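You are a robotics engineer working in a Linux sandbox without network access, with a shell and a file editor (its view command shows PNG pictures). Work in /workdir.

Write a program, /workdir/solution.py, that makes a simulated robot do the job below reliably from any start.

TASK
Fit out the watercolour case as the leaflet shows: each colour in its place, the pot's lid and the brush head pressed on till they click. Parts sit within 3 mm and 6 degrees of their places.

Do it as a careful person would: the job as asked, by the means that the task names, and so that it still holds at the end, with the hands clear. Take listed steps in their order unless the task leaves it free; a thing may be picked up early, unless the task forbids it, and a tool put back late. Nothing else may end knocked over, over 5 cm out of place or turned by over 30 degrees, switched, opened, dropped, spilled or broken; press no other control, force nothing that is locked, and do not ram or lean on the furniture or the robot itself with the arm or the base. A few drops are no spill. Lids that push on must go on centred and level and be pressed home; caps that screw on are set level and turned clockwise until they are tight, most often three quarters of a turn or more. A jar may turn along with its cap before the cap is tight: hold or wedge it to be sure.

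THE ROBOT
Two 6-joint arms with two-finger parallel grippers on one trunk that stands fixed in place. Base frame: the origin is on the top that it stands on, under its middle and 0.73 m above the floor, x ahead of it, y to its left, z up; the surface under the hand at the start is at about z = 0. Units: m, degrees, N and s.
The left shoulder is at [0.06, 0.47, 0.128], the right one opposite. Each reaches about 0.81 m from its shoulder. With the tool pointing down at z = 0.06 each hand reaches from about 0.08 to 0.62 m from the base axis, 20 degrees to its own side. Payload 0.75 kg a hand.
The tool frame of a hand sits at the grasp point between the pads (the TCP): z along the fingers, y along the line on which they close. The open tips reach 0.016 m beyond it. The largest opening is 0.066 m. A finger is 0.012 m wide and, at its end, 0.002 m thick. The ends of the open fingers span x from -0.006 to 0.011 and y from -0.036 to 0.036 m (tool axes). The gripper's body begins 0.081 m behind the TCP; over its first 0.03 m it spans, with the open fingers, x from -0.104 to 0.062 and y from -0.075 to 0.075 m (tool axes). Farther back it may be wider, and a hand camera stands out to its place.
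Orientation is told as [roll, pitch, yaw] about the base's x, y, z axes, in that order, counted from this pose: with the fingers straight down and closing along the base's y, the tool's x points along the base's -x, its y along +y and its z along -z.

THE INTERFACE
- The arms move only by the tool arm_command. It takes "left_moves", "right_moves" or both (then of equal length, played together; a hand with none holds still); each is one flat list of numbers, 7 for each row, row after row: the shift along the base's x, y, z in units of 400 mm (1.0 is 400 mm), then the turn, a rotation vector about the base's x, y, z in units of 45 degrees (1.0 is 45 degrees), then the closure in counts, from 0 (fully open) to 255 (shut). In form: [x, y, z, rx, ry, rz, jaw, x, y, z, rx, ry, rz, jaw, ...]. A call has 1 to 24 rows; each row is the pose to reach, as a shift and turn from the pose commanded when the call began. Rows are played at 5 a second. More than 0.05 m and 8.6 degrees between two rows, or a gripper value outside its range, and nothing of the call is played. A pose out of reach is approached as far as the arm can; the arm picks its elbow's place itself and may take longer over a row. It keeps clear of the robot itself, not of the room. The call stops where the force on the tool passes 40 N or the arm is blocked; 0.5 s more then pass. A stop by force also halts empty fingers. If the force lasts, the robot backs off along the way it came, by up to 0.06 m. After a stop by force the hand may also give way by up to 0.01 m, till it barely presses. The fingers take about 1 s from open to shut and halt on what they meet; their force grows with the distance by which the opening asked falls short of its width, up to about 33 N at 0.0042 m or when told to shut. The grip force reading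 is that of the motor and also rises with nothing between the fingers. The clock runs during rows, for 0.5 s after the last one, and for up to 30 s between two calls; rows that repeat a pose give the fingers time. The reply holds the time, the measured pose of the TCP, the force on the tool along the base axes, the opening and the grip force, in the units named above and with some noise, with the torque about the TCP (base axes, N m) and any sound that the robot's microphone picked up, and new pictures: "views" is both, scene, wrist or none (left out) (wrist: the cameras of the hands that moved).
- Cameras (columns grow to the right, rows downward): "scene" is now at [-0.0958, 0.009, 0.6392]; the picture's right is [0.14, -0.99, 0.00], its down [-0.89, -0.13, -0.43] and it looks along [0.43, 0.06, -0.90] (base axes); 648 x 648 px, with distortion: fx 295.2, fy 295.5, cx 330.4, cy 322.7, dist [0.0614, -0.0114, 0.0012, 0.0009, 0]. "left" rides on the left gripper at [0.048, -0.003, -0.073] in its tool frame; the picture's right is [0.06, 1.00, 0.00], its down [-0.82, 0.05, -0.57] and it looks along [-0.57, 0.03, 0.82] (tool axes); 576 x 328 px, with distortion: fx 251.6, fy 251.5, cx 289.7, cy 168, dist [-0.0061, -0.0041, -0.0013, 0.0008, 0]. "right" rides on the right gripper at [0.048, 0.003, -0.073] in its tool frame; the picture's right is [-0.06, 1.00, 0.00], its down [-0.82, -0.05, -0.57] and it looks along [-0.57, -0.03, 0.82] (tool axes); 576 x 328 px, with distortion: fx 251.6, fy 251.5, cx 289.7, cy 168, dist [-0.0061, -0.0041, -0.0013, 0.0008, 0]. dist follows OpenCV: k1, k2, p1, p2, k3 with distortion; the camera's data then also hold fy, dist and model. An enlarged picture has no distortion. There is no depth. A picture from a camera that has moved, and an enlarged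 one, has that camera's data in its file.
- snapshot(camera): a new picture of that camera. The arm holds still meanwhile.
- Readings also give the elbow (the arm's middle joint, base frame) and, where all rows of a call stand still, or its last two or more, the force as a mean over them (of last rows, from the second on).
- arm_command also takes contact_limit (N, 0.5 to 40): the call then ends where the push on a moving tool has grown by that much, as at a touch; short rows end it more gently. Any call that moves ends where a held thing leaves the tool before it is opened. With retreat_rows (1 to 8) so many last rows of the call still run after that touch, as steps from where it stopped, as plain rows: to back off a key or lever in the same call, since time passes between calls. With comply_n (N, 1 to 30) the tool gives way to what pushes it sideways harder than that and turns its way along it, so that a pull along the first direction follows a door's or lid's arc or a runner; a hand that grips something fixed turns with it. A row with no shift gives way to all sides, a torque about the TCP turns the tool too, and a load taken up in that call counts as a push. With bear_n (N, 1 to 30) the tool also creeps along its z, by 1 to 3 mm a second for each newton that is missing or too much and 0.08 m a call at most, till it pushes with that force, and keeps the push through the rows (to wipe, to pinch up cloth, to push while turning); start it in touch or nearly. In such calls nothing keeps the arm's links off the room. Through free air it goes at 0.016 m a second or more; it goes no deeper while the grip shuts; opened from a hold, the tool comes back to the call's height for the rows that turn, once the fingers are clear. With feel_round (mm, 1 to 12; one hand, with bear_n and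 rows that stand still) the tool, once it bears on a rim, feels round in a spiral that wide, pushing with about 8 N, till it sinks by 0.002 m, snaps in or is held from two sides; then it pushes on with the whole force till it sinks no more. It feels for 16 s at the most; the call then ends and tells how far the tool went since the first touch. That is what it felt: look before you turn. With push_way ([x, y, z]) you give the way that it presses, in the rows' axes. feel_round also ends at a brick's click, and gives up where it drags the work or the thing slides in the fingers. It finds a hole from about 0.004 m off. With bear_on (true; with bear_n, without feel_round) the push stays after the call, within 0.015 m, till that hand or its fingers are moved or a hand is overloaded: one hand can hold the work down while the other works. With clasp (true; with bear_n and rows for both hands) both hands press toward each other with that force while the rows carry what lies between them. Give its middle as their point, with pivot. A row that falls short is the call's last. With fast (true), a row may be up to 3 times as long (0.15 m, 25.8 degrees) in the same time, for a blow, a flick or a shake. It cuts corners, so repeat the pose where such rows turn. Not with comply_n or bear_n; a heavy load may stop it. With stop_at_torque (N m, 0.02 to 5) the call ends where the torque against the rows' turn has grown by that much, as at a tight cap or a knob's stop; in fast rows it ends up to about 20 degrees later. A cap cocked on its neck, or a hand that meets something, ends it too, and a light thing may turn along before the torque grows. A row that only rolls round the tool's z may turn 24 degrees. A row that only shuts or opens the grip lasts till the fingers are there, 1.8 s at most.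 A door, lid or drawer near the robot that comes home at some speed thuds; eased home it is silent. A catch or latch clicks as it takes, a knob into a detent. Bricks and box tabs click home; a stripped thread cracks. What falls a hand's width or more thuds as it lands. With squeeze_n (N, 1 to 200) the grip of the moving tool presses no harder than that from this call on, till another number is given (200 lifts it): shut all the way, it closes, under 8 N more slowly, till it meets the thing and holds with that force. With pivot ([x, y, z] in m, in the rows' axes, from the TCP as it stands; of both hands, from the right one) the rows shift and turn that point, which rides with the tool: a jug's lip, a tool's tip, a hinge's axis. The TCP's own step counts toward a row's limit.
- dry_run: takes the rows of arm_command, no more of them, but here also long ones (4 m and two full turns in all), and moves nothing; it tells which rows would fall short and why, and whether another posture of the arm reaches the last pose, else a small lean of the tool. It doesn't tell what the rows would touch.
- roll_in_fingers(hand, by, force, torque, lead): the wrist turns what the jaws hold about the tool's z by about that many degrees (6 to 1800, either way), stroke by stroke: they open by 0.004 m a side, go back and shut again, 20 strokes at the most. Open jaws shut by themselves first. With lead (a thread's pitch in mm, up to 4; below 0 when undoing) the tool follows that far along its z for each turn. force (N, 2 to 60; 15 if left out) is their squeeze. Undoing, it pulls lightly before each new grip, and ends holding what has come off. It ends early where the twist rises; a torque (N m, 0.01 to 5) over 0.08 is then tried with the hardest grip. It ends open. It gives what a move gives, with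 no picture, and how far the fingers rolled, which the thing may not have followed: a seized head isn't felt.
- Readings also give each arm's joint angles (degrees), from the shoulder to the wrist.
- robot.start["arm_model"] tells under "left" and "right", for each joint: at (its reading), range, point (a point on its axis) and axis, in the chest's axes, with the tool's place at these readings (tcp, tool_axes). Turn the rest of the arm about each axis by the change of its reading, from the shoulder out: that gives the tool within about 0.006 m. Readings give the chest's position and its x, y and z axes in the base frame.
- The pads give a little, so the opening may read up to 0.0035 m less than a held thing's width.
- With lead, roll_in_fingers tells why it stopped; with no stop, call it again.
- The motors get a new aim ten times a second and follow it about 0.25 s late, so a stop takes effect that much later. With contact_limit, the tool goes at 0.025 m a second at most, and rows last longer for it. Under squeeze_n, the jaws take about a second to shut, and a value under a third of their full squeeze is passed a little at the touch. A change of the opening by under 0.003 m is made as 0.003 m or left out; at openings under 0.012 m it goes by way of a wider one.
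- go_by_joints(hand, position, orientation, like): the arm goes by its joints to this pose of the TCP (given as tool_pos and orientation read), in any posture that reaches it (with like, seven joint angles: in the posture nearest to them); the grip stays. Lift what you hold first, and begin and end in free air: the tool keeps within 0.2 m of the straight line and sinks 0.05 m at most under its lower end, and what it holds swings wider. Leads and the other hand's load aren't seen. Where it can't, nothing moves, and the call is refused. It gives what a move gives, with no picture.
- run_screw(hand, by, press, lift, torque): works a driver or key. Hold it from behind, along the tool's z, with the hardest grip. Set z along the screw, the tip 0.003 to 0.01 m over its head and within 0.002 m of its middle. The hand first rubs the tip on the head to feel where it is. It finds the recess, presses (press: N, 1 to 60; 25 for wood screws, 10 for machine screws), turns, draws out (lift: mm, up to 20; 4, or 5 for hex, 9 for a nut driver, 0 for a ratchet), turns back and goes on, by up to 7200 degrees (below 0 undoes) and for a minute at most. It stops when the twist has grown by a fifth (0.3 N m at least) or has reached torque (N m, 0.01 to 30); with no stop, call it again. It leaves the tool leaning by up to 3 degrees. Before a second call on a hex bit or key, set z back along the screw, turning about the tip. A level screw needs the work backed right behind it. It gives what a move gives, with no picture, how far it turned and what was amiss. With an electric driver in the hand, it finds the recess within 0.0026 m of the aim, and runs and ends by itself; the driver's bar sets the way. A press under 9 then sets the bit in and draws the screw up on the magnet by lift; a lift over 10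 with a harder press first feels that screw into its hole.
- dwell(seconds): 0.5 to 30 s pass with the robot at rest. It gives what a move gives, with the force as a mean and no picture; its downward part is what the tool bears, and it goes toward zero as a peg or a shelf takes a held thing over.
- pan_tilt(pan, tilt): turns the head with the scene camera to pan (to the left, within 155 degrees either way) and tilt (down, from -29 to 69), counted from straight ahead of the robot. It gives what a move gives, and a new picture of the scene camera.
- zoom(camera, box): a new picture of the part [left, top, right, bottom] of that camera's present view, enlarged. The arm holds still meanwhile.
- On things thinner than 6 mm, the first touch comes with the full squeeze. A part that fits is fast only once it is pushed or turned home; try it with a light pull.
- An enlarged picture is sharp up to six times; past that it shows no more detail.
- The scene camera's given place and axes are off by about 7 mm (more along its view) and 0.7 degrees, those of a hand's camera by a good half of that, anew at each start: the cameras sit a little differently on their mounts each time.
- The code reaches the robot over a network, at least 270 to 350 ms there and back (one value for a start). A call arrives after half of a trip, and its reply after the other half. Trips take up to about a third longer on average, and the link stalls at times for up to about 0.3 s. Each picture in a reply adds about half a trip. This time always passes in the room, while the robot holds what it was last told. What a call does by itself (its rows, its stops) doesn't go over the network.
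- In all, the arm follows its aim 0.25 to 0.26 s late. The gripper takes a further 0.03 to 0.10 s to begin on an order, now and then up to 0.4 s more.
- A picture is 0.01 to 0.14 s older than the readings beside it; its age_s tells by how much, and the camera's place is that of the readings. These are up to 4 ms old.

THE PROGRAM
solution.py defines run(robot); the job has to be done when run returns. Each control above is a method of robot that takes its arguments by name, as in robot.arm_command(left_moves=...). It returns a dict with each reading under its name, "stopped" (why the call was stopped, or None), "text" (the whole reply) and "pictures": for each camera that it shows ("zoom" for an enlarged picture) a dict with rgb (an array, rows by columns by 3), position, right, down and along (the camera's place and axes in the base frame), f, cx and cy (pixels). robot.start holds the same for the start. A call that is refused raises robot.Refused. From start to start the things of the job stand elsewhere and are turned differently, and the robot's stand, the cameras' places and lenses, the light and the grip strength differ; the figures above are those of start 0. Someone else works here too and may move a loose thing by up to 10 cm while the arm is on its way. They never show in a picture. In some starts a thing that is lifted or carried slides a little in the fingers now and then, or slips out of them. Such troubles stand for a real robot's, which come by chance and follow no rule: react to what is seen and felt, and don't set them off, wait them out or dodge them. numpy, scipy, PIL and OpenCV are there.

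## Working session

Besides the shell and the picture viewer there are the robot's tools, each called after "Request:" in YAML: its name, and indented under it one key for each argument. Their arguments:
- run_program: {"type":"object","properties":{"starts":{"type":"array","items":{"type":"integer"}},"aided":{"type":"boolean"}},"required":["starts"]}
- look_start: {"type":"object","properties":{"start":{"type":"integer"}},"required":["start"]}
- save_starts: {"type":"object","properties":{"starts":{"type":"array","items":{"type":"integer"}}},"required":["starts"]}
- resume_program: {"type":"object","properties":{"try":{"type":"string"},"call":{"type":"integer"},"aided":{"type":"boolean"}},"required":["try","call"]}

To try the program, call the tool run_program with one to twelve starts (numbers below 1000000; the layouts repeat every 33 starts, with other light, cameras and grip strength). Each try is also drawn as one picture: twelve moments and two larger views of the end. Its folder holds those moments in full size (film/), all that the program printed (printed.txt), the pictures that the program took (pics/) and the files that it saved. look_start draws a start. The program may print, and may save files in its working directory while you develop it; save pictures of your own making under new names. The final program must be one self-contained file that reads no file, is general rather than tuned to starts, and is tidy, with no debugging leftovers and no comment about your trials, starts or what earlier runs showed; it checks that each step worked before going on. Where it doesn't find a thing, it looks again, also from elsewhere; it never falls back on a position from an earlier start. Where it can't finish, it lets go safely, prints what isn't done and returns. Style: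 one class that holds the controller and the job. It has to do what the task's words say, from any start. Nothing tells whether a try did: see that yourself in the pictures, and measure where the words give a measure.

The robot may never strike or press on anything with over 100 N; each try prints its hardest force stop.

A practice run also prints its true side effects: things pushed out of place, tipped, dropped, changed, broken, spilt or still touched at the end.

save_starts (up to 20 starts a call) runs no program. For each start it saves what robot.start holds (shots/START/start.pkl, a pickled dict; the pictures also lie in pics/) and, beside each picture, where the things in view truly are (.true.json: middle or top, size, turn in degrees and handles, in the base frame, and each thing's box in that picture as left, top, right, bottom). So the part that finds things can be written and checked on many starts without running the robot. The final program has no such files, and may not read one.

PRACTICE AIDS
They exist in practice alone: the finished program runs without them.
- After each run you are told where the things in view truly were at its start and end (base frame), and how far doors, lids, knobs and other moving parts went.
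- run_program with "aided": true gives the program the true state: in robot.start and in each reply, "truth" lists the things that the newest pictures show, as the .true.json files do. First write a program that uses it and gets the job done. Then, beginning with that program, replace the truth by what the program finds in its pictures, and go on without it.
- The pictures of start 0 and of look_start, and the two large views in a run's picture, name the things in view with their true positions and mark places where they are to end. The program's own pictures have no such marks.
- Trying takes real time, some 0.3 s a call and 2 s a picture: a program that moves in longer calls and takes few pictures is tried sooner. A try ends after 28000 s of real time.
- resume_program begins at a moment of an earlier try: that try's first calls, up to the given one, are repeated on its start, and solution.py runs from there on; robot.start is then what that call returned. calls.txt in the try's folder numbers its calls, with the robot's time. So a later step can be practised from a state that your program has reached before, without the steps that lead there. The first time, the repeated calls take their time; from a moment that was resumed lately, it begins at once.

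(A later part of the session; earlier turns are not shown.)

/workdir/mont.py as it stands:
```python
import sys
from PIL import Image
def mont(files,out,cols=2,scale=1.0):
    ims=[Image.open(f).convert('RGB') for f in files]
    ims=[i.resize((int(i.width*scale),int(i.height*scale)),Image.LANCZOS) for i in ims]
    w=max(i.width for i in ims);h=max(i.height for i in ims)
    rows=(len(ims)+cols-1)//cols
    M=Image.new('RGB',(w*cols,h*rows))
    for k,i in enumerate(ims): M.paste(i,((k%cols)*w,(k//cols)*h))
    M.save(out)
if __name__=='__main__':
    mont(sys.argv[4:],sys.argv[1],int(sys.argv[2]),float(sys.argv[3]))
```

```bash
cd /workdir; ls runs; head -c 2500 runs/003_start0/printed.txt; python mont.py /tmp/a.png 3 0.8 runs/003_start0/pics/00[1-9]_zoom.png
```

```text
001_start0
003_start0
0 13.17 times; it has an f, cx and cy of its own ['pan carrier', 'pan carrier', 'yellow paint pan', 'orange paint pan', 'red paint pan', 'pink paint pan', 'purple paint pan', 'blue paint pan', 'teal paint pan', 'green paint pan', 'beige paint pan', 'brown paint pan', 'grey paint pan', 'black paint pan', 'mixing dish', 'blotting block']
     {'name': 'pan carrier', 'centre': [0.512, -0.074, 0.018], 'size': [0.166, 0.038, 0.012], 'yaw': -91.0, 'tilt': 0, 'foot_top_z': [0.012, 0.024]}
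     {'name': 'pan carrier', 'centre': [0.185, -0.22, 0.013], 'size': [0.166, 0.038, 0.012], 'yaw': -91.0, 'tilt': 21, 'foot_top_z': [0.0, 0.025]}
     {'name': 'mixing dish', 'centre': [0.372, -0.171, 0.021], 'size': [0.05, 0.05, 0.018], 'yaw': 10.0, 'tilt': 0, 'foot_top_z': [0.012, 0.03]}
     {'name': 'blotting block', 'centre': [0.28, -0.168, 0.023], 'size': [0.05, 0.032, 0.022], 'yaw': 167.0, 'tilt': 0, 'foot_top_z': [0.012, 0.034]}
1 8.21 times; it has an f, cx and cy of its own ['pan carrier', 'pan carrier', 'yellow paint pan', 'orange paint pan', 'red paint pan', 'pink paint pan', 'purple paint pan', 'blue paint pan', 'teal paint pan', 'green paint pan', 'beige paint pan', 'brown paint pan', 'grey paint pan', 'black paint pan', 'mixing dish', 'blotting block']
     {'name': 'pan carrier', 'centre': [0.512, -0.074, 0.018], 'size': [0.166, 0.038, 0.012], 'yaw': -91.0, 'tilt': 0, 'foot_top_z': [0.012, 0.024]}
     {'name': 'pan carrier', 'centre': [0.185, -0.22, 0.013], 'size': [0.166, 0.038, 0.012], 'yaw': -91.0, 'tilt': 21, 'foot_top_z': [0.0, 0.025]}
     {'name': 'mixing dish', 'centre': [0.372, -0.171, 0.021], 'size': [0.05, 0.05, 0.018], 'yaw': 10.0, 'tilt': 0, 'foot_top_z': [0.012, 0.03]}
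     {'name': 'blotting block', 'centre': [0.28, -0.168, 0.023], 'size': [0.05, 0.032, 0.022], 'yaw': 167.0, 'tilt': 0, 'foot_top_z': [0.012, 0.034]}
2 12.99 times; it has an f, cx and cy of its own ['pan carrier', 'pan carrier', 'yellow paint pan', 'orange paint pan', 'red paint pan', 'pink paint pan', 'purple paint pan', 'blue paint pan', 'teal paint pan', 'green paint pan', 'beige paint pan', 'brown paint pan', 'grey paint pan', 'black paint pan', 'mixing dish', 'blotting block']
     {'name': 'pan carrier', 'centre': [0.512, -0.074, 0.018], 'size': [0.166, 0.038, 0.012], 'yaw': -91.0, 'tilt': 0, 'foot_top_z': [0.012, 0.024]}
     {'name': 'pan carrier', 'centre': [0.185, -0.22, 0.013], 'size': [0.166, 0.038, 0.012], 'yaw': -91.0, 'tilt': 21, 'foot_top_z': [0.0, 0.025]}
     {'na
```

View /tmp/a.png

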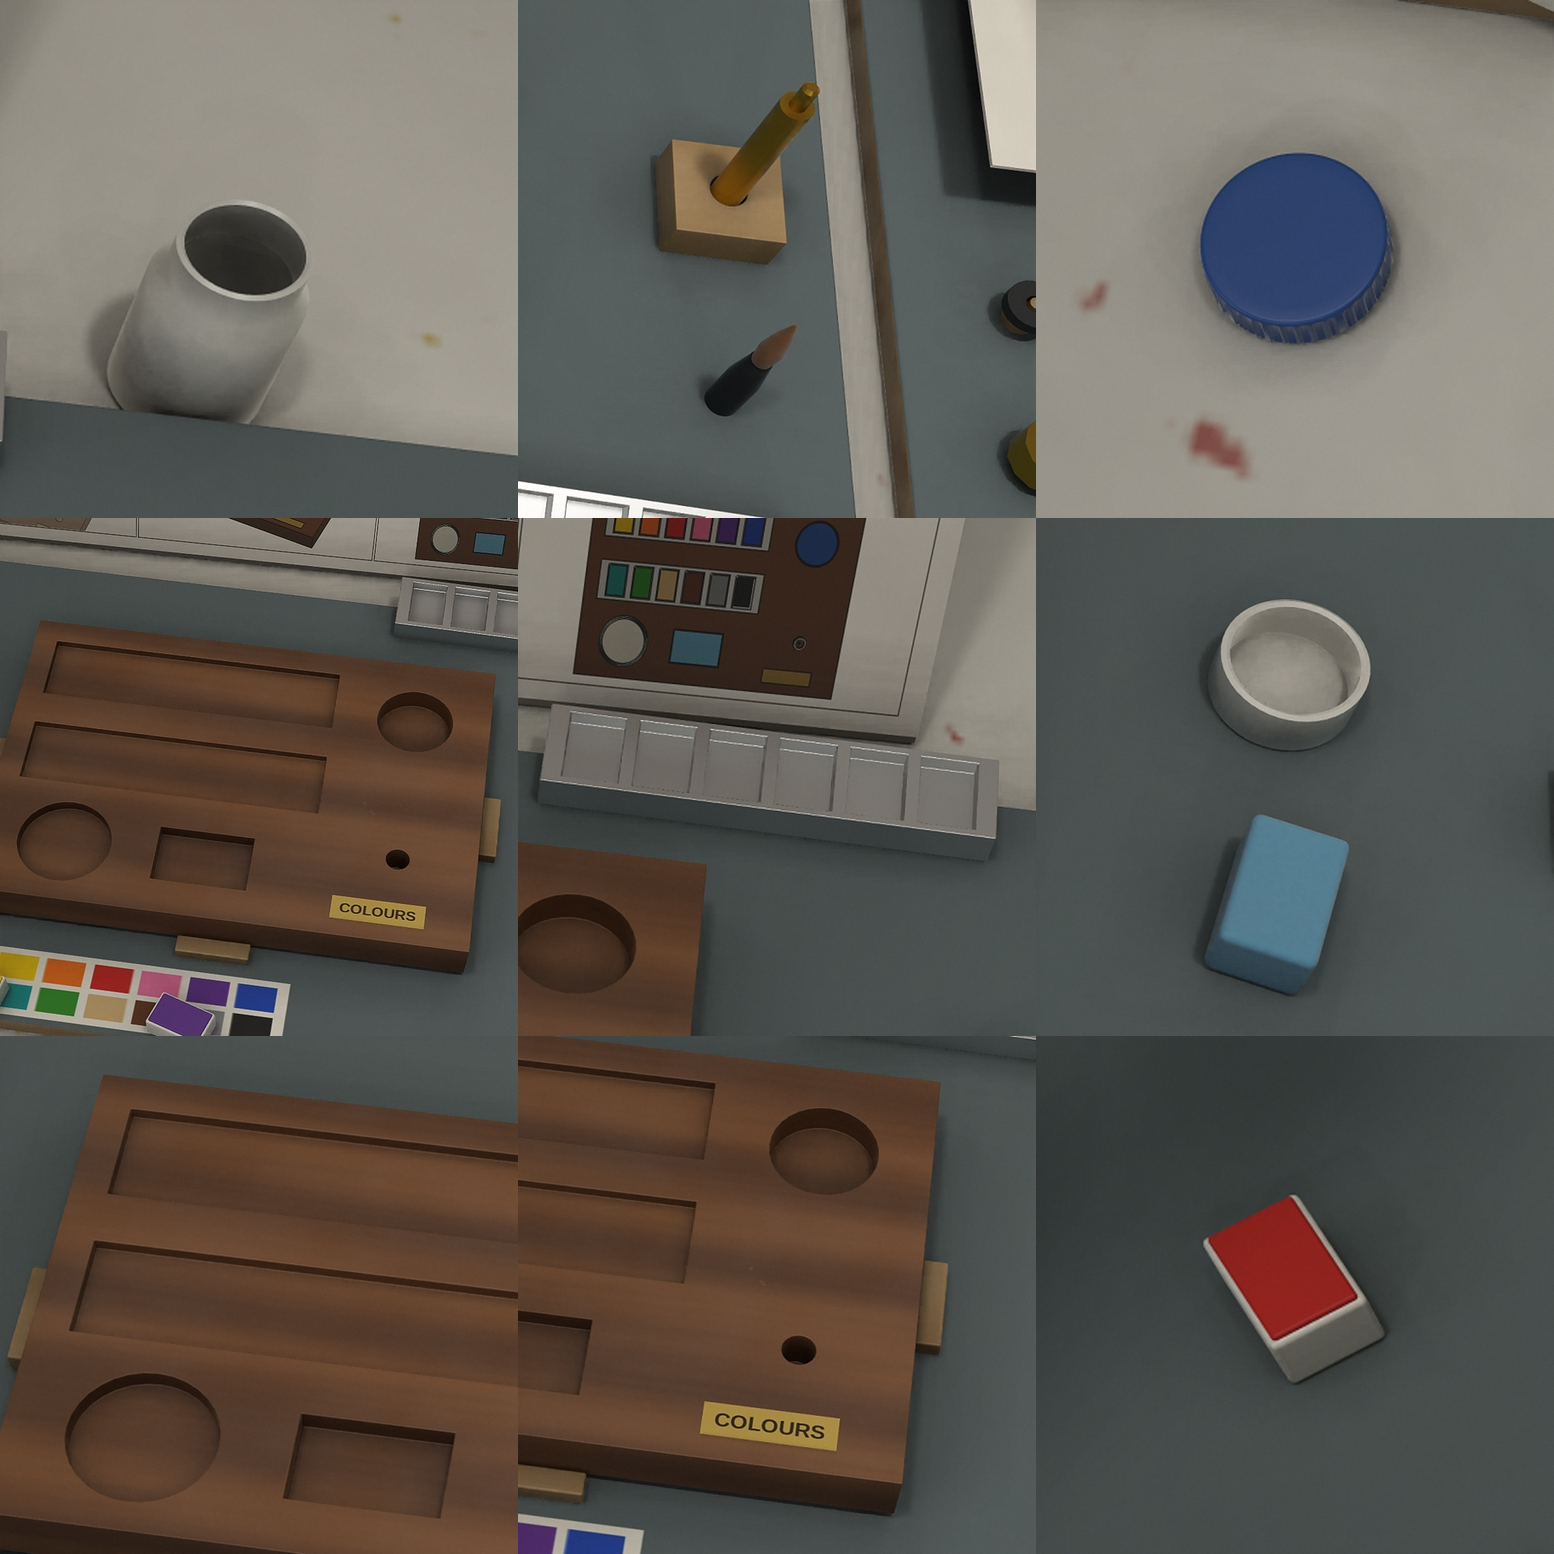

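```bash
cd /workdir; cat > solution.py <<'EOF'
import pickle,os,sys,time
import numpy as np
from scipy.spatial.transform import Rotation as Rot
def run(robot):
    print(os.getcwd(),os.listdir('.'),os.path.exists('/workdir/mont.py'),sys.path)
    log=[]
    def go(d,rv=(0,0,0),n=None,hold=0,tag=''):
        d=np.array(d,float);rv=np.array(rv,float)
        n=n or int(max(1,np.ceil(np.linalg.norm(d)/0.03),np.ceil(np.linalg.norm(rv)/6)))
        rows=[]
        for i in list(range(1,n+1))+[n]*hold:
            rows+=list(d*i/n/0.4)+list(rv*i/n/45)+[0]
        t=time.time()
        r=robot.arm_command(left_moves=[float(x) for x in rows],views='none')
        log.append((tag,d,rv,r))
        print(tag,d,r['t'],r['left_tool_pos'],r['left_orientation'],r['left_joint angles'],r['left_contact_force'],round(time.time()-t,2))
        return r
    print(robot.start['left_tool_pos'])
    print(robot.dry_run(left_moves=[0,0,0,0,0,0,0]))
    r=go([0,0,0])
    print(r['text'])
    go([0,-0.25,-0.17],tag='big')
    go([0,0,0],tag='zero')
    go([0,0,0],hold=5,tag='zero')
    for ax in range(3):
        for s in [1]*8+[-1]*16+[1]*8:
            d=np.zeros(3);d[ax]=s*0.001
            go(d,tag='ax%d'%ax)
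    pickle.dump(log,open('log.pkl','wb'))
EOF
```

```text
(no output)
```

Request:
run_program:
  starts: [0]

```text
start 0: the program ran to its end; ended at 109 s after 101 calls; force stops 0; side effects: none; picture: runs/004_start0/film.png
truly, at the start (base frame, m): pan carrier middle [0.512, -0.074, 0.018], turned -91.0 degrees; pan carrier middle [0.185, -0.22, 0.013], turned -91.0 degrees; yellow paint pan middle [0.213, 0.203, 0.019], turned 167.0 degrees; orange paint pan middle [0.177, 0.283, 0.007], turned 138.0 degrees; red paint pan middle [0.3, 0.349, 0.019], turned -46.0 degrees; pink paint pan middle [0.394, 0.52, 0.007], turned -74.0 degrees; purple paint pan middle [0.209, 0.091, 0.019], turned 162.0 degrees; blue paint pan middle [0.259, 0.456, 0.019], turned -21.0 degrees; teal paint pan middle [0.226, 0.272, 0.019], turned 163.0 degrees; green paint pan middle [0.545, 0.379, 0.007], turned 55.0 degrees; beige paint pan middle [0.32, 0.455, 0.019], turned 7.0 degrees; brown paint pan middle [0.464, 0.502, 0.014], turned -58.0 degrees; grey paint pan middle [0.539, 0.423, 0.01], turned 154.0 degrees; black paint pan middle [0.388, 0.455, 0.019], turned 28.0 degrees; mixing dish middle [0.372, -0.171, 0.021], turned 10.0 degrees; blotting block middle [0.28, -0.168, 0.023], turned 167.0 degrees
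truly, at the end (base frame, m): pan carrier middle [0.512, -0.074, 0.018], turned -91.0 degrees; pan carrier middle [0.185, -0.22, 0.013], turned -91.0 degrees; yellow paint pan middle [0.213, 0.203, 0.019], turned 167.0 degrees; orange paint pan middle [0.177, 0.283, 0.007], turned 138.0 degrees; red paint pan middle [0.3, 0.349, 0.019], turned -46.0 degrees; pink paint pan middle [0.394, 0.52, 0.007], turned -74.0 degrees; purple paint pan middle [0.209, 0.091, 0.019], turned 162.0 degrees; blue paint pan middle [0.259, 0.456, 0.019], turned -21.0 degrees; teal paint pan middle [0.226, 0.272, 0.019], turned 163.0 degrees; green paint pan middle [0.545, 0.379, 0.007], turned 55.0 degrees; beige paint pan middle [0.32, 0.455, 0.019], turned 7.0 degrees; brown paint pan middle [0.464, 0.502, 0.014], turned -58.0 degrees; grey paint pan middle [0.539, 0.423, 0.01], turned 154.0 degrees; black paint pan middle [0.388, 0.455, 0.019], turned 28.0 degrees; mixing dish middle [0.372, -0.171, 0.021], turned 10.0 degrees; blotting block middle [0.28, -0.168, 0.023], turned 167.0 degrees
 20.4, 0.0, 82.3, 0.0, 78.9, 49.0] [4.8, -6.2, 1.2] 0.36
ax2 [ 0.     0.    -0.001] 91.1 [0.3528, 0.1315, 0.1228] [1.2, 1.0, 0.0] [49.1, 20.4, 0.0, 82.3, 0.0, 78.9, 49.0] [4.9, -6.3, 0.8] 0.68
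ax2 [ 0.     0.    -0.001] 92.2 [0.353, 0.1312, 0.1223] [1.1, 0.9, 0.0] [49.1, 20.4, 0.0, 82.4, 0.0, 78.7, 49.0] [3.7, -5.2, 1.4] 0.4
ax2 [ 0.     0.    -0.001] 93.3 [0.3533, 0.1309, 0.1221] [1.0, 0.8, 0.0] [49.1, 20.4, 0.0, 82.5, 0.0, 78.5, 49.0] [2.7, -4.0, 2.2] 0.35
ax2 [ 0.     0.    -0.001] 94.3 [0.3533, 0.1311, 0.122] [1.0, 0.9, 0.0] [49.1, 20.4, 0.0, 82.5, 0.0, 78.5, 49.0] [3.1, -4.4, 2.0] 0.34
ax2 [ 0.     0.    -0.001] 95.4 [0.3533, 0.1313, 0.1209] [0.9, 0.8, -0.1] [49.1, 20.4, 0.0, 82.7, 0.0, 78.2, 48.9] [3.4, -4.8, 1.2] 0.33
ax2 [ 0.     0.    -0.001] 96.5 [0.3536, 0.1311, 0.1208] [0.9, 0.8, -0.1] [49.1, 20.4, 0.0, 82.8, 0.0, 78.0, 48.9] [2.5, -4.0, 1.9] 0.61
ax2 [ 0.     0.    -0.001] 97.5 [0.3531, 0.1319, 0.1185] [0.9, 0.8, -0.1] [49.1, 20.4, 0.0, 83.2, 0.0, 77.7, 48.9] [3.1, -4.6, 2.0] 0.33
ax2 [ 0.     0.    -0.001] 98.5 [0.3531, 0.1319, 0.1181] [0.9, 0.8, -0.1] [49.1, 20.3, 0.0, 83.3, 0.0, 77.6, 48.9] [3.0, -2.9, 2.0] 0.34
ax2 [ 0.     0.    -0.001] 99.6 [0.3534, 0.1318, 0.1172] [0.8, 0.7, -0.1] [49.0, 20.3, 0.0, 83.4, 0.0, 77.4, 48.9] [3.0, -3.0, 1.6] 0.3
ax2 [ 0.     0.    -0.001] 100.7 [0.3534, 0.1319, 0.1171] [0.9, 0.7, -0.1] [49.0, 20.3, 0.0, 83.5, 0.0, 77.4, 48.9] [-0.6, -0.2, 0.3] 0.34
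ax2 [0.    0.    0.001] 101.9 [0.3534, 0.132, 0.117] [0.9, 0.8, -0.1] [49.0, 20.4, 0.0, 83.5, 0.0, 77.3, 48.9] [-0.5, 0.6, 0.9] 0.78
ax2 [0.    0.    0.001] 102.9 [0.3532, 0.1323, 0.1169] [0.9, 0.8, -0.1] [49.0, 20.4, 0.0, 83.5, 0.0, 77.4, 48.9] [-0.8, -0.3, -0.7] 0.35
ax2 [0.    0.    0.001] 104.0 [0.3526, 0.1329, 0.1171] [1.1, 0.9, 0.0] [49.0, 20.4, 0.0, 83.5, 0.0, 77.6, 48.9] [-1.6, 1.4, -0.8] 0.34
ax2 [0.    0.    0.001] 105.0 [0.3523, 0.1333, 0.1172] [1.2, 1.0, 0.0] [49.0, 20.4, 0.0, 83.5, 0.0, 77.8, 48.9] [-3.1, 2.5, -1.6] 0.32
ax2 [0.    0.    0.001] 106.1 [0.3518, 0.134, 0.1176] [1.4, 1.2, 0.0] [49.0, 20.4, 0.0, 83.4, 0.0, 78.2, 48.9] [-3.7, 3.3, -2.4] 0.34
ax2 [0.    0.    0.001] 107.1 [0.3519, 0.1339, 0.1178] [1.4, 1.2, 0.0] [49.0, 20.4, 0.0, 83.4, 0.0, 78.2, 48.9] [-1.5, 0.8, -2.1] 0.71
ax2 [0.    0.    0.001] 108.2 [0.3515, 0.1344, 0.1181] [1.5, 1.3, 0.0] [49.0, 20.4, 0.0, 83.3, 0.0, 78.4, 48.9] [-3.0, 2.3, -2.0] 0.36
ax2 [0.    0.    0.001] 109.2 [0.3518, 0.1343, 0.1183] [1.5, 1.3, 0.0] [49.0, 20.3, 0.0, 83.3, 0.0, 78.4, 48.9] [-0.6, 1.0, -2.9] 0.35
```

```bash
cd /workdir; ls runs/004_start0; cut -c1-400 runs/004_start0/printed.txt | head -30; sed -n 31,200p runs/004_start0/printed.txt | awk '{$1=$1};1' | sed 's/, 0.0,/,/' | cut -c1-140 | head -64
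```

```text
calls.txt
film
film.png
log.pkl
pics
printed.txt
solution.py
[0.3549, 0.3816, 0.2974]
{'stopped': None, 'text': 'every row is in reach', 'every row is in reach': '', 'pictures': {}}
 [0. 0. 0.] 1.4 [0.3552, 0.3815, 0.2974] [0.3, 1.0, -0.1] [16.7, -7.7, 0.0, 85.5, 0.0, 103.3, 16.6] [0.6, -1.0, 1.8] 0.35
t: 1.4
left_tool_pos: [0.3552, 0.3815, 0.2974]
left_orientation: [0.3, 1.0, -0.1]
left_contact_force: [0.6, -1.0, 1.8]
left_mean force: [1.23, -0.38, 1.18]
left_moment: [0.05, 0.06, 0.04]
left_width: 0.0661
left_grip_force: 0.2
left_joint angles: [16.7, -7.7, 0.0, 85.5, 0.0, 103.3, 16.6]
left_elbow: [0.078, 0.465, 0.4329]
right_tool_pos: [0.3948, -0.4689, 0.2023]
right_orientation: [-0.1, 1.2, 0.5]
right_contact_force: [-2.7, 0.8, -1.4]
right_mean force: [-2.45, 0.28, -0.89]
right_moment: [-0.05, -0.11, 0.0]
right_width: 0.0661
right_grip_force: 0.1
right_joint angles: [0.3, -3.7, 0.0, 99.3, -0.1, 85.5, -0.2]
right_elbow: [0.0999, -0.4701, 0.431]
left joints allow a turn about the tool's z of: [190.0, -150.0]
chest position: [0.0001, 0.0002, 0.1281]
chest axes: [[1.0, 0.0, 0.0], [0.0, 1.0, 0.0], [0.0, 0.0, 1.0]]
head pan, tilt: [8.0, 64.5]
big [ 0.   -0.25 -0.17] 4.6 [0.3536, 0.1366, 0.1247] [1.2, 1.0, -0.2] [48.7, 19.7, 0.0, 83.0, 0.0, 78.9, 48.4] [-5.6, 6.8, -1.6] 0.95
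zero [0. 0. 0.] 5.6 [0.354, 0.1361, 0.1246] [1.2, 1.0, -0.1] [48.7, 19.8, 0.0, 82.9, 0.0, 78.9, 48.5] [-5.8, 6.7, -0.9] 0.3
zero [0. 0. 0.] 7.7 [0.3541, 0.1358, 0.125] [1.1, 1.0, -0.1] [48.7, 19.8, 0.0, 82.8, 0.0, 78.9, 48.5] [-4.7, 5.3, -1.1] 0.73
ax0 [0.001 0. 0. ] 8.7 [0.3541, 0.1357, 0.1251] [1.1, 0.9, -0.1] [48.7, 19.8, 82.8, 0.0, 78.9, 48.5] [-4.9, 5.7, -0.4] 0.29
ax0 [0.001 0. 0. ] 9.7 [0.3548, 0.1349, 0.1247] [1.0, 0.8, -0.1] [48.7, 19.9, 82.8, 0.0, 78.7, 48.5] [-3.4, 5.2, -0.6] 0.28
ax0 [0.001 0. 0. ] 10.8 [0.3548, 0.1349, 0.124] [1.1, 0.9, -0.1] [48.7, 20.0, 82.7, 0.0, 78.8, 48.5] [-5.8, 6.8, -1.7] 0.29
ax0 [0.001 0. 0. ] 11.8 [0.3551, 0.1347, 0.1235] [1.1, 0.9, -0.1] [48.7, 20.1, 82.6, 0.0, 78.8, 48.5] [-5.7, 6.3, -1.6] 0.51
ax0 [0.001 0. 0. ] 12.8 [0.3553, 0.1345, 0.1236] [1.1, 0.9, -0.1] [48.7, 20.2, 82.5, 0.0, 78.8, 48.5] [-5.8, 6.2, -1.3] 0.29
ax0 [0.001 0. 0. ] 13.8 [0.3558, 0.1335, 0.124] [1.1, 0.9, -0.1] [48.7, 20.3, 82.2, 0.0, 78.9, 48.5] [-6.6, 6.3, -2.1] 0.27
ax0 [0.001 0. 0. ] 14.9 [0.356, 0.1335, 0.1238] [1.1, 0.9, -0.1] [48.7, 20.4, 82.1, 0.0, 78.9, 48.5] [-6.2, 6.2, -1.9] 0.27
ax0 [0.001 0. 0. ] 16.1 [0.3573, 0.1333, 0.1246] [1.1, 0.9, 0.0] [48.5, 20.5, 81.7, 0.0, 79.2, 48.4] [-6.3, 6.2, -1.6] 0.3
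ax0 [-0.001 0. 0. ] 17.1 [0.3575, 0.1333, 0.1246] [1.0, 0.9, 0.0] [48.5, 20.5, 81.7, 0.0, 79.2, 48.4] [-2.6, 2.1, -1.1] 0.57
ax0 [-0.001 0. 0. ] 18.1 [0.3577, 0.1332, 0.1246] [1.0, 0.9, 0.0] [48.5, 20.5, 81.7, 0.0, 79.1, 48.4] [-2.4, 0.7, -0.4] 0.35
ax0 [-0.001 0. 0. ] 19.3 [0.3578, 0.1331, 0.1246] [1.0, 0.8, 0.0] [48.5, 20.5, 81.7, 0.0, 79.1, 48.4] [-0.7, -0.4, 1.0] 0.37
ax0 [-0.001 0. 0. ] 20.3 [0.358, 0.1331, 0.1249] [0.9, 0.8, 0.0] [48.5, 20.5, 81.7, 0.0, 79.0, 48.4] [0.8, -1.9, 1.1] 0.34
ax0 [-0.001 0. 0. ] 21.4 [0.3581, 0.133, 0.1248] [0.9, 0.8, 0.0] [48.5, 20.5, 81.7, 0.0, 79.0, 48.4] [2.7, -1.8, 1.4] 0.35
ax0 [-0.001 0. 0. ] 22.5 [0.3579, 0.1332, 0.1238] [1.0, 0.8, 0.0] [48.5, 20.5, 81.9, 0.0, 78.8, 48.5] [4.6, -3.3, 1.5] 0.57
ax0 [-0.001 0. 0. ] 23.5 [0.3563, 0.1335, 0.1221] [1.1, 0.9, 0.0] [48.6, 20.5, 82.2, 0.0, 78.7, 48.6] [5.0, -4.9, 1.8] 0.32
ax0 [-0.001 0. 0. ] 24.6 [0.3562, 0.1336, 0.1221] [1.1, 1.0, 0.0] [48.7, 20.5, 82.3, 0.0, 78.7, 48.6] [4.5, -4.1, 0.5] 0.37
ax0 [-0.001 0. 0. ] 25.6 [0.3547, 0.1338, 0.1202] [1.3, 1.1, 0.0] [48.8, 20.5, 82.7, 0.0, 78.5, 48.7] [5.4, -5.4, 1.6] 0.32
ax0 [-0.001 0. 0. ] 26.7 [0.3543, 0.1335, 0.1199] [1.3, 1.1, 0.0] [48.9, 20.5, 82.7, 0.0, 78.5, 48.8] [5.0, -4.0, 0.9] 0.35
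ax0 [-0.001 0. 0. ] 27.7 [0.3533, 0.1342, 0.1181] [1.4, 1.2, 0.0] [48.9, 20.5, 83.1, 0.0, 78.3, 48.8] [6.8, -7.4, 0.5] 0.57
ax0 [-0.001 0. 0. ] 28.8 [0.353, 0.1343, 0.1191] [1.3, 1.1, 0.0] [48.9, 20.3, 83.1, 0.0, 78.3, 48.8] [7.2, -6.8, 0.2] 0.3
ax0 [-0.001 0. 0. ] 29.8 [0.3518, 0.1343, 0.1192] [1.4, 1.2, 0.0] [49.0, 20.2, 83.3, 0.0, 78.3, 49.0] [6.7, -7.1, -0.1] 0.31
ax0 [-0.001 0. 0. ] 30.9 [0.3514, 0.1345, 0.1192] [1.4, 1.2, 0.0] [49.0, 20.2, 83.4, 0.0, 78.3, 49.0] [6.9, -7.2, 0.0] 0.33
ax0 [-0.001 0. 0. ] 31.9 [0.3499, 0.1342, 0.1189] [1.5, 1.2, 0.0] [49.2, 20.0, 83.7, 0.0, 78.2, 49.1] [6.7, -6.5, -0.4] 0.3
ax0 [-0.001 0. 0. ] 33.0 [0.3487, 0.1342, 0.1189] [1.5, 1.2, 0.0] [49.3, 19.9, 83.8, 0.0, 78.2, 49.2] [7.1, -6.2, 1.1] 0.53
ax0 [0.001 0. 0. ] 34.1 [0.3485, 0.1343, 0.119] [1.5, 1.2, 0.0] [49.3, 19.9, 83.9, 0.0, 78.2, 49.2] [5.1, -3.7, -1.4] 0.33
ax0 [0.001 0. 0. ] 35.1 [0.3484, 0.1342, 0.1191] [1.5, 1.2, 0.0] [49.3, 19.9, 83.9, 0.0, 78.2, 49.2] [3.0, -3.4, -2.1] 0.32
ax0 [0.001 0. 0. ] 36.2 [0.3484, 0.1342, 0.1192] [1.4, 1.2, 0.0] [49.3, 19.8, 83.9, 0.0, 78.2, 49.2] [2.1, -2.3, -1.7] 0.29
ax0 [0.001 0. 0. ] 37.2 [0.3484, 0.1342, 0.1193] [1.4, 1.2, 0.0] [49.3, 19.8, 83.9, 0.0, 78.2, 49.2] [0.7, -1.3, -2.4] 0.28
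ax0 [0.001 0. 0. ] 38.3 [0.3485, 0.1343, 0.1195] [1.4, 1.2, 0.0] [49.3, 19.8, 83.8, 0.0, 78.2, 49.2] [-1.9, 0.9, -2.2] 0.52
ax0 [0.001 0. 0. ] 39.3 [0.3484, 0.1345, 0.1197] [1.5, 1.2, 0.0] [49.3, 19.8, 83.8, 0.0, 78.3, 49.2] [-4.5, 3.0, -2.1] 0.32
ax0 [0.001 0. 0. ] 40.4 [0.3492, 0.1335, 0.1214] [1.3, 1.1, 0.0] [49.3, 19.8, 83.4, 0.0, 78.5, 49.2] [-5.5, 3.2, -2.5] 0.34
ax0 [0.001 0. 0. ] 41.5 [0.3495, 0.1333, 0.1218] [1.3, 1.1, -0.1] [49.3, 19.8, 83.3, 0.0, 78.5, 49.2] [-5.7, 5.1, -2.1] 0.33
ax1 [0. 0.001 0. ] 42.5 [0.3498, 0.1332, 0.1222] [1.2, 1.1, -0.1] [49.3, 19.8, 83.3, 0.0, 78.5, 49.1] [-4.4, 2.9, -1.7] 0.3
ax1 [0. 0.001 0. ] 43.5 [0.3507, 0.1338, 0.1223] [1.2, 1.0, -0.1] [49.2, 19.8, 83.3, 0.0, 78.5, 49.0] [-1.5, 0.8, -1.2] 0.56
ax1 [0. 0.001 0. ] 44.6 [0.3519, 0.1349, 0.1224] [1.2, 1.0, 0.0] [48.9, 19.8, 83.3, 0.0, 78.5, 48.8] [0.4, -1.4, 0.6] 0.3
ax1 [0. 0.001 0. ] 45.7 [0.3524, 0.1344, 0.1222] [1.0, 0.9, 0.0] [48.9, 19.8, 83.3, 0.0, 78.3, 48.8] [3.6, -5.7, 0.7] 0.34
ax1 [0. 0.001 0. ] 46.7 [0.3522, 0.1347, 0.1219] [1.1, 0.9, 0.0] [48.9, 19.8, 83.3, 0.0, 78.3, 48.8] [4.6, -5.6, 1.1] 0.28
ax1 [0. 0.001 0. ] 47.8 [0.3523, 0.1361, 0.121] [1.2, 1.1, 0.0] [48.8, 19.8, 83.6, 0.0, 78.3, 48.7] [4.9, -6.1, 1.4] 0.3
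ax1 [0. 0.001 0. ] 48.9 [0.3524, 0.1363, 0.121] [1.2, 1.1, -0.1] [48.8, 19.8, 83.6, 0.0, 78.3, 48.7] [4.2, -5.9, 0.1] 0.5
ax1 [0. 0.001 0. ] 50.0 [0.3525, 0.1381, 0.1189] [1.4, 1.2, 0.0] [48.6, 19.8, 84.1, 0.0, 78.1, 48.5] [6.4, -7.7, 0.5] 0.35
ax1 [ 0. -0.001 0. ] 51.1 [0.3525, 0.1383, 0.1189] [1.4, 1.2, 0.0] [48.6, 19.7, 84.1, 0.0, 78.1, 48.5] [5.6, -7.1, 0.2] 0.32
ax1 [ 0. -0.001 0. ] 52.2 [0.3524, 0.1385, 0.119] [1.4, 1.2, 0.0] [48.6, 19.7, 84.1, 0.0, 78.1, 48.5] [1.9, -2.5, -1.3] 0.32
ax1 [ 0. -0.001 0. ] 53.2 [0.3522, 0.1386, 0.119] [1.5, 1.3, 0.0] [48.6, 19.7, 84.1, 0.0, 78.2, 48.5] [-0.2, -0.6, -1.8] 0.28
ax1 [ 0. -0.001 0. ] 54.2 [0.3521, 0.1387, 0.1192] [1.5, 1.3, 0.0] [48.6, 19.7, 84.1, 0.0, 78.2, 48.5] [0.5, -1.1, -2.3] 0.6
ax1 [ 0. -0.001 0. ] 55.3 [0.352, 0.1389, 0.1194] [1.5, 1.3, 0.0] [48.6, 19.7, 84.1, 0.0, 78.3, 48.5] [-0.9, 2.9, -2.8] 0.37
ax1 [ 0. -0.001 0. ] 56.4 [0.3525, 0.1382, 0.121] [1.4, 1.2, 0.0] [48.6, 19.7, 83.8, 0.0, 78.4, 48.5] [-3.5, 4.5, -2.5] 0.35
ax1 [ 0. -0.001 0. ] 57.5 [0.3528, 0.1378, 0.1212] [1.3, 1.2, 0.0] [48.6, 19.7, 83.7, 0.0, 78.4, 48.5] [-0.8, 3.2, -1.1] 0.33
ax1 [ 0. -0.001 0. ] 58.5 [0.3533, 0.1373, 0.1219] [1.2, 1.1, 0.0] [48.6, 19.7, 83.6, 0.0, 78.4, 48.5] [-3.7, 6.1, -1.9] 0.31
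ax1 [ 0. -0.001 0. ] 59.5 [0.353, 0.1368, 0.122] [1.2, 1.1, 0.0] [48.7, 19.7, 83.6, 0.0, 78.4, 48.7] [-4.0, 4.5, -1.6] 0.59
ax1 [ 0. -0.001 0. ] 60.6 [0.3535, 0.136, 0.1236] [1.1, 0.9, 0.0] [48.7, 19.7, 83.2, 0.0, 78.5, 48.7] [-5.1, 7.0, -1.1] 0.37
ax1 [ 0. -0.001 0. ] 61.6 [0.3531, 0.1355, 0.1236] [1.1, 0.9, 0.0] [48.8, 19.7, 83.2, 0.0, 78.5, 48.7] [-4.7, 6.2, -1.4] 0.26
ax1 [ 0. -0.001 0. ] 62.7 [0.3539, 0.1342, 0.1241] [1.1, 0.9, 0.0] [48.8, 20.0, 82.7, 0.0, 78.8, 48.8] [-6.0, 6.6, -2.0] 0.25
ax1 [ 0. -0.001 0. ] 63.8 [0.3538, 0.1325, 0.1233] [1.1, 0.9, 0.0] [48.9, 20.3, 82.4, 0.0, 78.8, 48.9] [-4.9, 6.6, -2.6] 0.27
ax1 [ 0. -0.001 0. ] 64.8 [0.3532, 0.1309, 0.1237] [1.1, 0.9, 0.0] [49.2, 20.4, 82.1, 0.0, 79.0, 49.1] [-4.7, 7.2, -2.5] 0.55
ax1 [ 0. -0.001 0. ] 65.8 [0.3535, 0.1304, 0.1234] [1.1, 0.9, 0.0] [49.2, 20.5, 81.9, 0.0, 79.0, 49.1] [-5.5, 6.8, -1.4] 0.27
ax1 [ 0. -0.001 0. ] 66.9 [0.3525, 0.1279, 0.1246] [1.0, 0.9, -0.1] [49.5, 20.7, 81.6, 0.0, 79.2, 49.3] [-4.8, 8.0, -2.9] 0.33
ax1 [0. 0.001 0. ] 68.0 [0.3525, 0.1278, 0.1247] [1.0, 0.9, -0.1] [49.5, 20.7, 81.5, 0.0, 79.2, 49.4] [-2.7, 3.6, 0.0] 0.32
ax1 [0. 0.001 0. ] 69.0 [0.3526, 0.1276, 0.1247] [1.0, 0.8, -0.1] [49.5, 20.7, 81.5, 0.0, 79.1, 49.4] [0.2, 0.7, 1.3] 0.31
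ax1 [0. 0.001 0. ] 70.0 [0.3527, 0.1275, 0.1247] [1.0, 0.8, -0.1] [49.5, 20.7, 81.5, 0.0, 79.1, 49.4] [-0.8, 0.4, 1.2] 0.55
ax1 [0. 0.001 0. ] 71.0 [0.3528, 0.1274, 0.1246] [0.9, 0.8, -0.1] [49.5, 20.7, 81.5, 0.0, 79.0, 49.4] [1.4, -2.4, 2.0] 0.3
ax1 [0. 0.001 0. ] 72.1 [0.3529, 0.1274, 0.1244] [0.9, 0.8, -0.1] [49.5, 20.7, 81.6, 0.0, 78.9, 49.3] [3.3, -4.8, 2.7] 0.29
ax1 [0. 0.001 0. ] 73.1 [0.3528, 0.1288, 0.1224] [1.0, 0.9, -0.1] [49.4, 20.7, 81.9, 0.0, 78.8, 49.2] [4.3, -4.1, 0.7] 0.31
ax1 [0. 0.001 0. ] 74.1 [0.3527, 0.1291, 0.1221] [1.1, 0.9, -0.1] [49.3, 20.7, 82.0, 0.0, 78.8, 49.2] [4.1, -6.4, 1.5] 0.32
ax1 [0. 0.001 0. ] 75.2 [0.3526, 0.1304, 0.1201] [1.2, 1.1, -0.1] [49.2, 20.7, 82.4, 0.0, 78.6, 49.1] [4.4, -6.7, 0.6] 0.56
```

```bash
mkdir -p /workdir/dev; cd /workdir; cat > dev/kin.py <<'EOF'
import numpy as np
from scipy.spatial.transform import Rotation as Rot
DOWN=np.diag([-1.,1,-1])
def rv(v): return Rot.from_rotvec(v).as_matrix()
def logr(R): return Rot.from_matrix(R).as_rotvec()
def pose(R=None,p=None):
    T=np.eye(4)
    if R is not None:T[:3,:3]=R
    if p is not None:T[:3,3]=p
    return T
def inv(T): return pose(T[:3,:3].T,-T[:3,:3].T@T[:3,3])
def ori(rpy): return Rot.from_euler('xyz',rpy,degrees=True).as_matrix()@DOWN
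def rpy(R): return Rot.from_matrix(R@DOWN).as_euler('xyz',degrees=True)
def read(r,h): return pose(ori(r[h+'_orientation']),r[h+'_tool_pos'])
def joints(r,h): return np.radians(np.delete(r[h+'_joint angles'],2))
def campose(p):
    R=np.c_[p['right'],p['down'],p['along']]
    u,_,v=np.linalg.svd(R)
    return pose(u@v,p['position'])
class Kin:
    def __init__(s,start,h):
        m=start['arm_model'][h]; k=[0,1,3,4,5,6]
        C=pose(np.array(start['chest axes']).T,start['chest position'])
        s.at=np.radians(np.array(m['at'])[k]); s.rng=np.radians(np.array(m['range'])[k])
        s.pt=np.array(m['point'])[k]@C[:3,:3].T+C[:3,3]; s.ax=np.array(m['axis'])[k]@C[:3,:3].T
        s.ax/=np.linalg.norm(s.ax,axis=1)[:,None]
        u,_,v=np.linalg.svd(np.array(m['tool_axes']).T)
        s.T0=C@pose(u@v,m['tcp'])
    def chain(s,q):
        T=np.eye(4);P=[];A=[]
        Rs=Rot.from_rotvec(s.ax*(q-s.at)[:,None]).as_matrix()
        for i in range(6):
            P.append(T[:3,:3]@s.pt[i]+T[:3,3]);A.append(T[:3,:3]@s.ax[i])
            T=T@pose(Rs[i],s.pt[i]-Rs[i]@s.pt[i])
        return T@s.T0,np.array(P),np.array(A)
    def fk(s,q): return s.chain(q)[0]
    def jac(s,q):
        T,P,A=s.chain(q)
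        return T,np.r_[np.cross(A,T[:3,3]-P).T,A.T]
    def ik(s,G,q):
        q=np.array(q,float)
        for _ in range(60):
            T,J=s.jac(q)
            e=np.r_[G[:3,3]-T[:3,3],logr(G[:3,:3]@T[:3,:3].T)]
            if np.abs(e).max()<1e-7:break
            d=np.linalg.solve(J.T@J+1e-6*np.eye(6),J.T@e)
            q+=d*min(1,0.3/np.abs(d).max())
        return q
class Arm:
    def __init__(s,robot,h,log):
        s.robot=robot;s.h=h;s.r=robot.start;s.kin=Kin(robot.start,h);s.cmd=read(s.r,h);s.jaw=0;s.log=log
    def T(s): return read(s.r,s.h)
    def q(s): return s.kin.ik(s.T(),joints(s.r,s.h))
    def rows(s,poses,jaw=None,views='none',tag='',**kw):
        if jaw is not None:s.jaw=jaw
        out=[]
        for P in poses:
            out+=list((P[:3,3]-s.cmd[:3,3])/0.4)+list(np.degrees(logr(P[:3,:3]@s.cmd[:3,:3].T))/45)+[s.jaw]
        r=s.robot.arm_command(**{s.h+'_moves':[float(x) for x in out]},views=views,**kw)
        s.cmd=poses[-1].copy();s.r=r
        if r['stopped']:print('STOP',r['stopped'])
        s.log.append(dict(h=s.h,tag=tag,cmd=s.cmd,r={k:v for k,v in r.items() if k not in('truth',)}))
        return r
    def line(s,A,B,step=0.04,ang=8):
        d=B[:3,3]-A[:3,3];w=logr(B[:3,:3]@A[:3,:3].T)
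        n=int(max(1,np.ceil(np.linalg.norm(d)/step),np.ceil(np.degrees(np.linalg.norm(w))/ang)))
        return [pose(rv(w*i/n)@A[:3,:3],A[:3,3]+d*i/n) for i in range(1,n+1)]
    def to(s,G,step=0.04,hold=1,**kw):
        P=s.line(s.cmd,G,step)+[G]*hold
        while len(P)>24:
            s.rows(P[:20]);P=P[20:]
        return s.rows(P,**kw)
    def zoom(s,box,tag=''):
        r=s.robot.zoom(camera=s.h,box=box)
        s.log.append(dict(h=s.h,tag=tag,cmd=s.cmd,zoom=r['pictures']['zoom'],r={k:v for k,v in s.r.items() if k not in('truth','pictures')}))
        return r['pictures']['zoom']
EOF
cat > solution.py <<'EOF'
import sys,pickle
sys.path.insert(0,'/workdir/dev')
from kin import *
def run(robot):
    log=[]
    L=Arm(robot,'left',log);R=Arm(robot,'right',log)
    L.to(pose(ori([0,0,0]),[0.33,0.12,0.13]))
    G=L.cmd.copy();q=L.kin.ik(G,L.q())
    rng=np.random.default_rng(0)
    def rep(name,n,f):
        E=[]
        for i in range(n):
            Gi=pose(G[:3,:3],G[:3,3]+rng.uniform(-0.002,0.002,3))
            qi=L.kin.ik(Gi,q)
            L.rows([pose(rv(rng.normal(0,0.02,3))@G[:3,:3],G[:3,3]+rng.normal(0,0.008,3))])
            L.rows(f(Gi,qi),tag=name)
            E.append(np.r_[(L.T()[:3,3]-Gi[:3,3])*1000,np.degrees(L.q()-qi)])
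        E=np.array(E);print(name,'mean',E.mean(0).round(2),'sd',E.std(0).round(2))
    d=np.radians([1.2,-1.5,-1.5,2,2,2])
    fk=L.kin.fk
    rep('one',8,lambda G,q:[fk(q+d),fk(q+d),G,G])
    rep('two',8,lambda G,q:[fk(q+d),fk(q+d),fk(q+d/2),G,G])
    rep('slow',8,lambda G,q:[fk(q+d*k) for k in [1,1,.8,.6,.4,.2,0,0]])
    rep('dither',8,lambda G,q:[fk(q+d*k) for k in [1,-.8,.65,-.52,.42,-.34,.27,-.22,.17,-.13,.1,0,0]])
    rep('dither2',8,lambda G,q:[fk(q+d*k) for k in np.repeat([.6,-.5,.42,-.35,.3,-.25,.2,-.15,.1,0],2)])
    pickle.dump(log,open('log.pkl','wb'))
EOF
```

```text
(no output)
```

Request:
run_program:
  starts: [0]
  aided: true

```text
start 0: the program ran to its end; ended at 159 s after 81 calls; force stops 0; side effects: none; picture: runs/005_start0/film.png
truly, at the start (base frame, m): pan carrier middle [0.512, -0.074, 0.018], turned -91.0 degrees; pan carrier middle [0.185, -0.22, 0.013], turned -91.0 degrees; yellow paint pan middle [0.213, 0.203, 0.019], turned 167.0 degrees; orange paint pan middle [0.177, 0.283, 0.007], turned 138.0 degrees; red paint pan middle [0.3, 0.349, 0.019], turned -46.0 degrees; pink paint pan middle [0.394, 0.52, 0.007], turned -74.0 degrees; purple paint pan middle [0.209, 0.091, 0.019], turned 162.0 degrees; blue paint pan middle [0.259, 0.456, 0.019], turned -21.0 degrees; teal paint pan middle [0.226, 0.272, 0.019], turned 163.0 degrees; green paint pan middle [0.545, 0.379, 0.007], turned 55.0 degrees; beige paint pan middle [0.32, 0.455, 0.019], turned 7.0 degrees; brown paint pan middle [0.464, 0.502, 0.014], turned -58.0 degrees; grey paint pan middle [0.539, 0.423, 0.01], turned 154.0 degrees; black paint pan middle [0.388, 0.455, 0.019], turned 28.0 degrees; mixing dish middle [0.372, -0.171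, 0.021], turned 10.0 degrees; blotting block middle [0.28, -0.168, 0.023], turned 167.0 degrees
truly, at the end (base frame, m): pan carrier middle [0.512, -0.074, 0.018], turned -91.0 degrees; pan carrier middle [0.185, -0.22, 0.013], turned -91.0 degrees; yellow paint pan middle [0.213, 0.203, 0.019], turned 167.0 degrees; orange paint pan middle [0.177, 0.283, 0.007], turned 138.0 degrees; red paint pan middle [0.3, 0.349, 0.019], turned -46.0 degrees; pink paint pan middle [0.394, 0.52, 0.007], turned -74.0 degrees; purple paint pan middle [0.209, 0.091, 0.019], turned 162.0 degrees; blue paint pan middle [0.259, 0.456, 0.019], turned -21.0 degrees; teal paint pan middle [0.226, 0.272, 0.019], turned 163.0 degrees; green paint pan middle [0.545, 0.379, 0.007], turned 55.0 degrees; beige paint pan middle [0.32, 0.455, 0.019], turned 7.0 degrees; brown paint pan middle [0.464, 0.502, 0.014], turned -58.0 degrees; grey paint pan middle [0.539, 0.423, 0.01], turned 154.0 degrees; black paint pan middle [0.388, 0.455, 0.019], turned 28.0 degrees; mixing dish middle [0.372, -0.171, 0.021], turned 10.0 degrees; blotting block middle [0.28, -0.168, 0.023], turned 167.0 degrees
one mean [-2.39 -0.04  0.31  0.45 -0.4   0.55 -0.46 -0.32  0.63] sd [1.33 0.94 1.33 0.18 0.17 0.31 0.07 0.26 0.24]
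two mean [-3.14 -1.1   1.13  0.6  -0.34  0.29 -0.42 -0.09  0.73] sd [0.66 0.87 1.02 0.05 0.19 0.27 0.09 0.15 0.13]
slow mean [-3.44 -1.52  1.57  0.67 -0.41  0.31 -0.44 -0.16  0.74] sd [0.73 0.53 1.07 0.09 0.09 0.25 0.1  0.21 0.14]
dither mean [-1.97  2.54 -6.29  0.26  0.25  0.87 -0.58 -0.24  0.48] sd [1.31 0.79 2.17 0.13 0.11 0.31 0.09 0.23 0.09]
dither2 mean [-2.2   2.1  -5.13  0.3   0.15  0.78 -0.54 -0.19  0.43] sd [0.85 0.74 0.93 0.07 0.19 0.26 0.1  0.27 0.13]
```

```bash
cd /workdir; cat > solution.py <<'EOF'
import sys,pickle
sys.path.insert(0,'/workdir/dev')
from kin import *
def run(robot):
    log=[]
    L=Arm(robot,'left',log);R=Arm(robot,'right',log)
    rng=np.random.default_rng(1)
    C=np.array([0.36,0.08,0.03])
    sc=[]
    for A,sg in((L,1),(R,-1)):
        A.to(pose(ori([0,0,0]),[0.3,0.55*sg,0.25]))
    for b in [[265,205,390,305],[265,215,335,285],[320,225,390,305],[140,180,300,340],[350,190,510,360],[240,260,350,360]]:
        sc.append(robot.zoom(camera='scene',box=b)['pictures']['zoom'])
    for A,sg in((L,1),(R,-1)):
        n=0
        while n<26:
            cp=np.array([rng.uniform(0.18,0.45),0.08+sg*rng.uniform(-0.12,0.38),rng.uniform(0.17,0.3)])
            tgt=C+rng.uniform(-0.04,0.04,3)*[1,1,0]
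            a=(tgt-cp)/np.linalg.norm(tgt-cp)
            yaw=rng.uniform(-130,130)
            R0=ori([0,0,yaw])
            ct=np.array([-0.42,0,0.907])
            a0=R0@ct
            w=np.cross(a0,a);ang=np.arccos(a0@a)
            if ang>np.radians(35):continue
            Rr=rv(w/np.linalg.norm(w)*ang)@R0
            G=pose(Rr,cp-Rr@[0.048,0,-0.073])
            if G[2,3]<0.11 or G[0,3]>0.44:continue
            q=A.kin.ik(G,A.q())
            if np.abs(A.kin.fk(q)-G).max()>1e-4 or (q<A.kin.rng[:,0]+.15).any() or (q>A.kin.rng[:,1]-.15).any():continue
            q0=A.kin.ik(A.cmd,A.q())
            m=int(max(np.abs(q-q0).max()/np.radians(3.5),2))
            P=[A.kin.fk(q0+(q-q0)*i/m) for i in range(1,m+1)]
            if min(p[2,3] for p in P)<0.1 or max(p[0,3] for p in P)>0.47:continue
            P=[x for a_,b_ in zip([A.cmd]+P[:-1],P) for x in A.line(a_,b_)]+[G,G]
            while len(P)>24: A.rows(P[:20]);P=P[20:]
            A.rows(P,views='wrist',tag='cal');n+=1
        A.to(pose(A.cmd[:3,:3],[0.3,0.3*sg,0.25]))
        A.to(pose(ori([0,0,0]),[0.3,0.55*sg,0.25]))
    pickle.dump(dict(log=log,sc=sc,start=robot.start),open('log.pkl','wb'))
EOF
```

```text
(no output)
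```

Request:
run_program:
  starts: [0]
  aided: true

```text
start 0: the program ran to its end; ended at 332 s after 87 calls; force stops 0; side effects: none; picture: runs/006_start0/film.png
truly, at the start (base frame, m): pan carrier middle [0.512, -0.074, 0.018], turned -91.0 degrees; pan carrier middle [0.185, -0.22, 0.013], turned -91.0 degrees; yellow paint pan middle [0.213, 0.203, 0.019], turned 167.0 degrees; orange paint pan middle [0.177, 0.283, 0.007], turned 138.0 degrees; red paint pan middle [0.3, 0.349, 0.019], turned -46.0 degrees; pink paint pan middle [0.394, 0.52, 0.007], turned -74.0 degrees; purple paint pan middle [0.209, 0.091, 0.019], turned 162.0 degrees; blue paint pan middle [0.259, 0.456, 0.019], turned -21.0 degrees; teal paint pan middle [0.226, 0.272, 0.019], turned 163.0 degrees; green paint pan middle [0.545, 0.379, 0.007], turned 55.0 degrees; beige paint pan middle [0.32, 0.455, 0.019], turned 7.0 degrees; brown paint pan middle [0.464, 0.502, 0.014], turned -58.0 degrees; grey paint pan middle [0.539, 0.423, 0.01], turned 154.0 degrees; black paint pan middle [0.388, 0.455, 0.019], turned 28.0 degrees; mixing dish middle [0.372, -0.171, 0.021], turned 10.0 degrees; blotting block middle [0.28, -0.168, 0.023], turned 167.0 degrees
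truly, at the end (base frame, m): pan carrier middle [0.512, -0.074, 0.018], turned -91.0 degrees; pan carrier middle [0.185, -0.22, 0.013], turned -91.0 degrees; yellow paint pan middle [0.213, 0.203, 0.019], turned 167.0 degrees; orange paint pan middle [0.177, 0.283, 0.007], turned 138.0 degrees; red paint pan middle [0.3, 0.349, 0.019], turned -46.0 degrees; pink paint pan middle [0.394, 0.52, 0.007], turned -74.0 degrees; purple paint pan middle [0.209, 0.091, 0.019], turned 162.0 degrees; blue paint pan middle [0.259, 0.456, 0.019], turned -21.0 degrees; teal paint pan middle [0.226, 0.272, 0.019], turned 163.0 degrees; green paint pan middle [0.545, 0.379, 0.007], turned 55.0 degrees; beige paint pan middle [0.32, 0.455, 0.019], turned 7.0 degrees; brown paint pan middle [0.464, 0.502, 0.014], turned -58.0 degrees; grey paint pan middle [0.539, 0.423, 0.01], turned 154.0 degrees; black paint pan middle [0.388, 0.455, 0.019], turned 28.0 degrees; mixing dish middle [0.372, -0.171, 0.021], turned 10.0 degrees; blotting block middle [0.28, -0.168, 0.023], turned 167.0 degrees
```

```bash
cd /workdir; ls runs/006_start0/pics | head -20; python mont.py /tmp/a.png 3 0.85 $(ls runs/006_start0/pics/*_left.png | sed -n 2,7p) $(ls runs/006_start0/pics/*_right.png | sed -n 2,4p)
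```

```text
000_left.json
000_left.png
000_right.json
000_right.png
000_scene.json
000_scene.png
003_zoom.json
003_zoom.png
004_zoom.json
004_zoom.png
005_zoom.json
005_zoom.png
007_zoom.json
007_zoom.png
008_zoom.json
008_zoom.png
009_zoom.json
009_zoom.png
010_left.json
010_left.png
```

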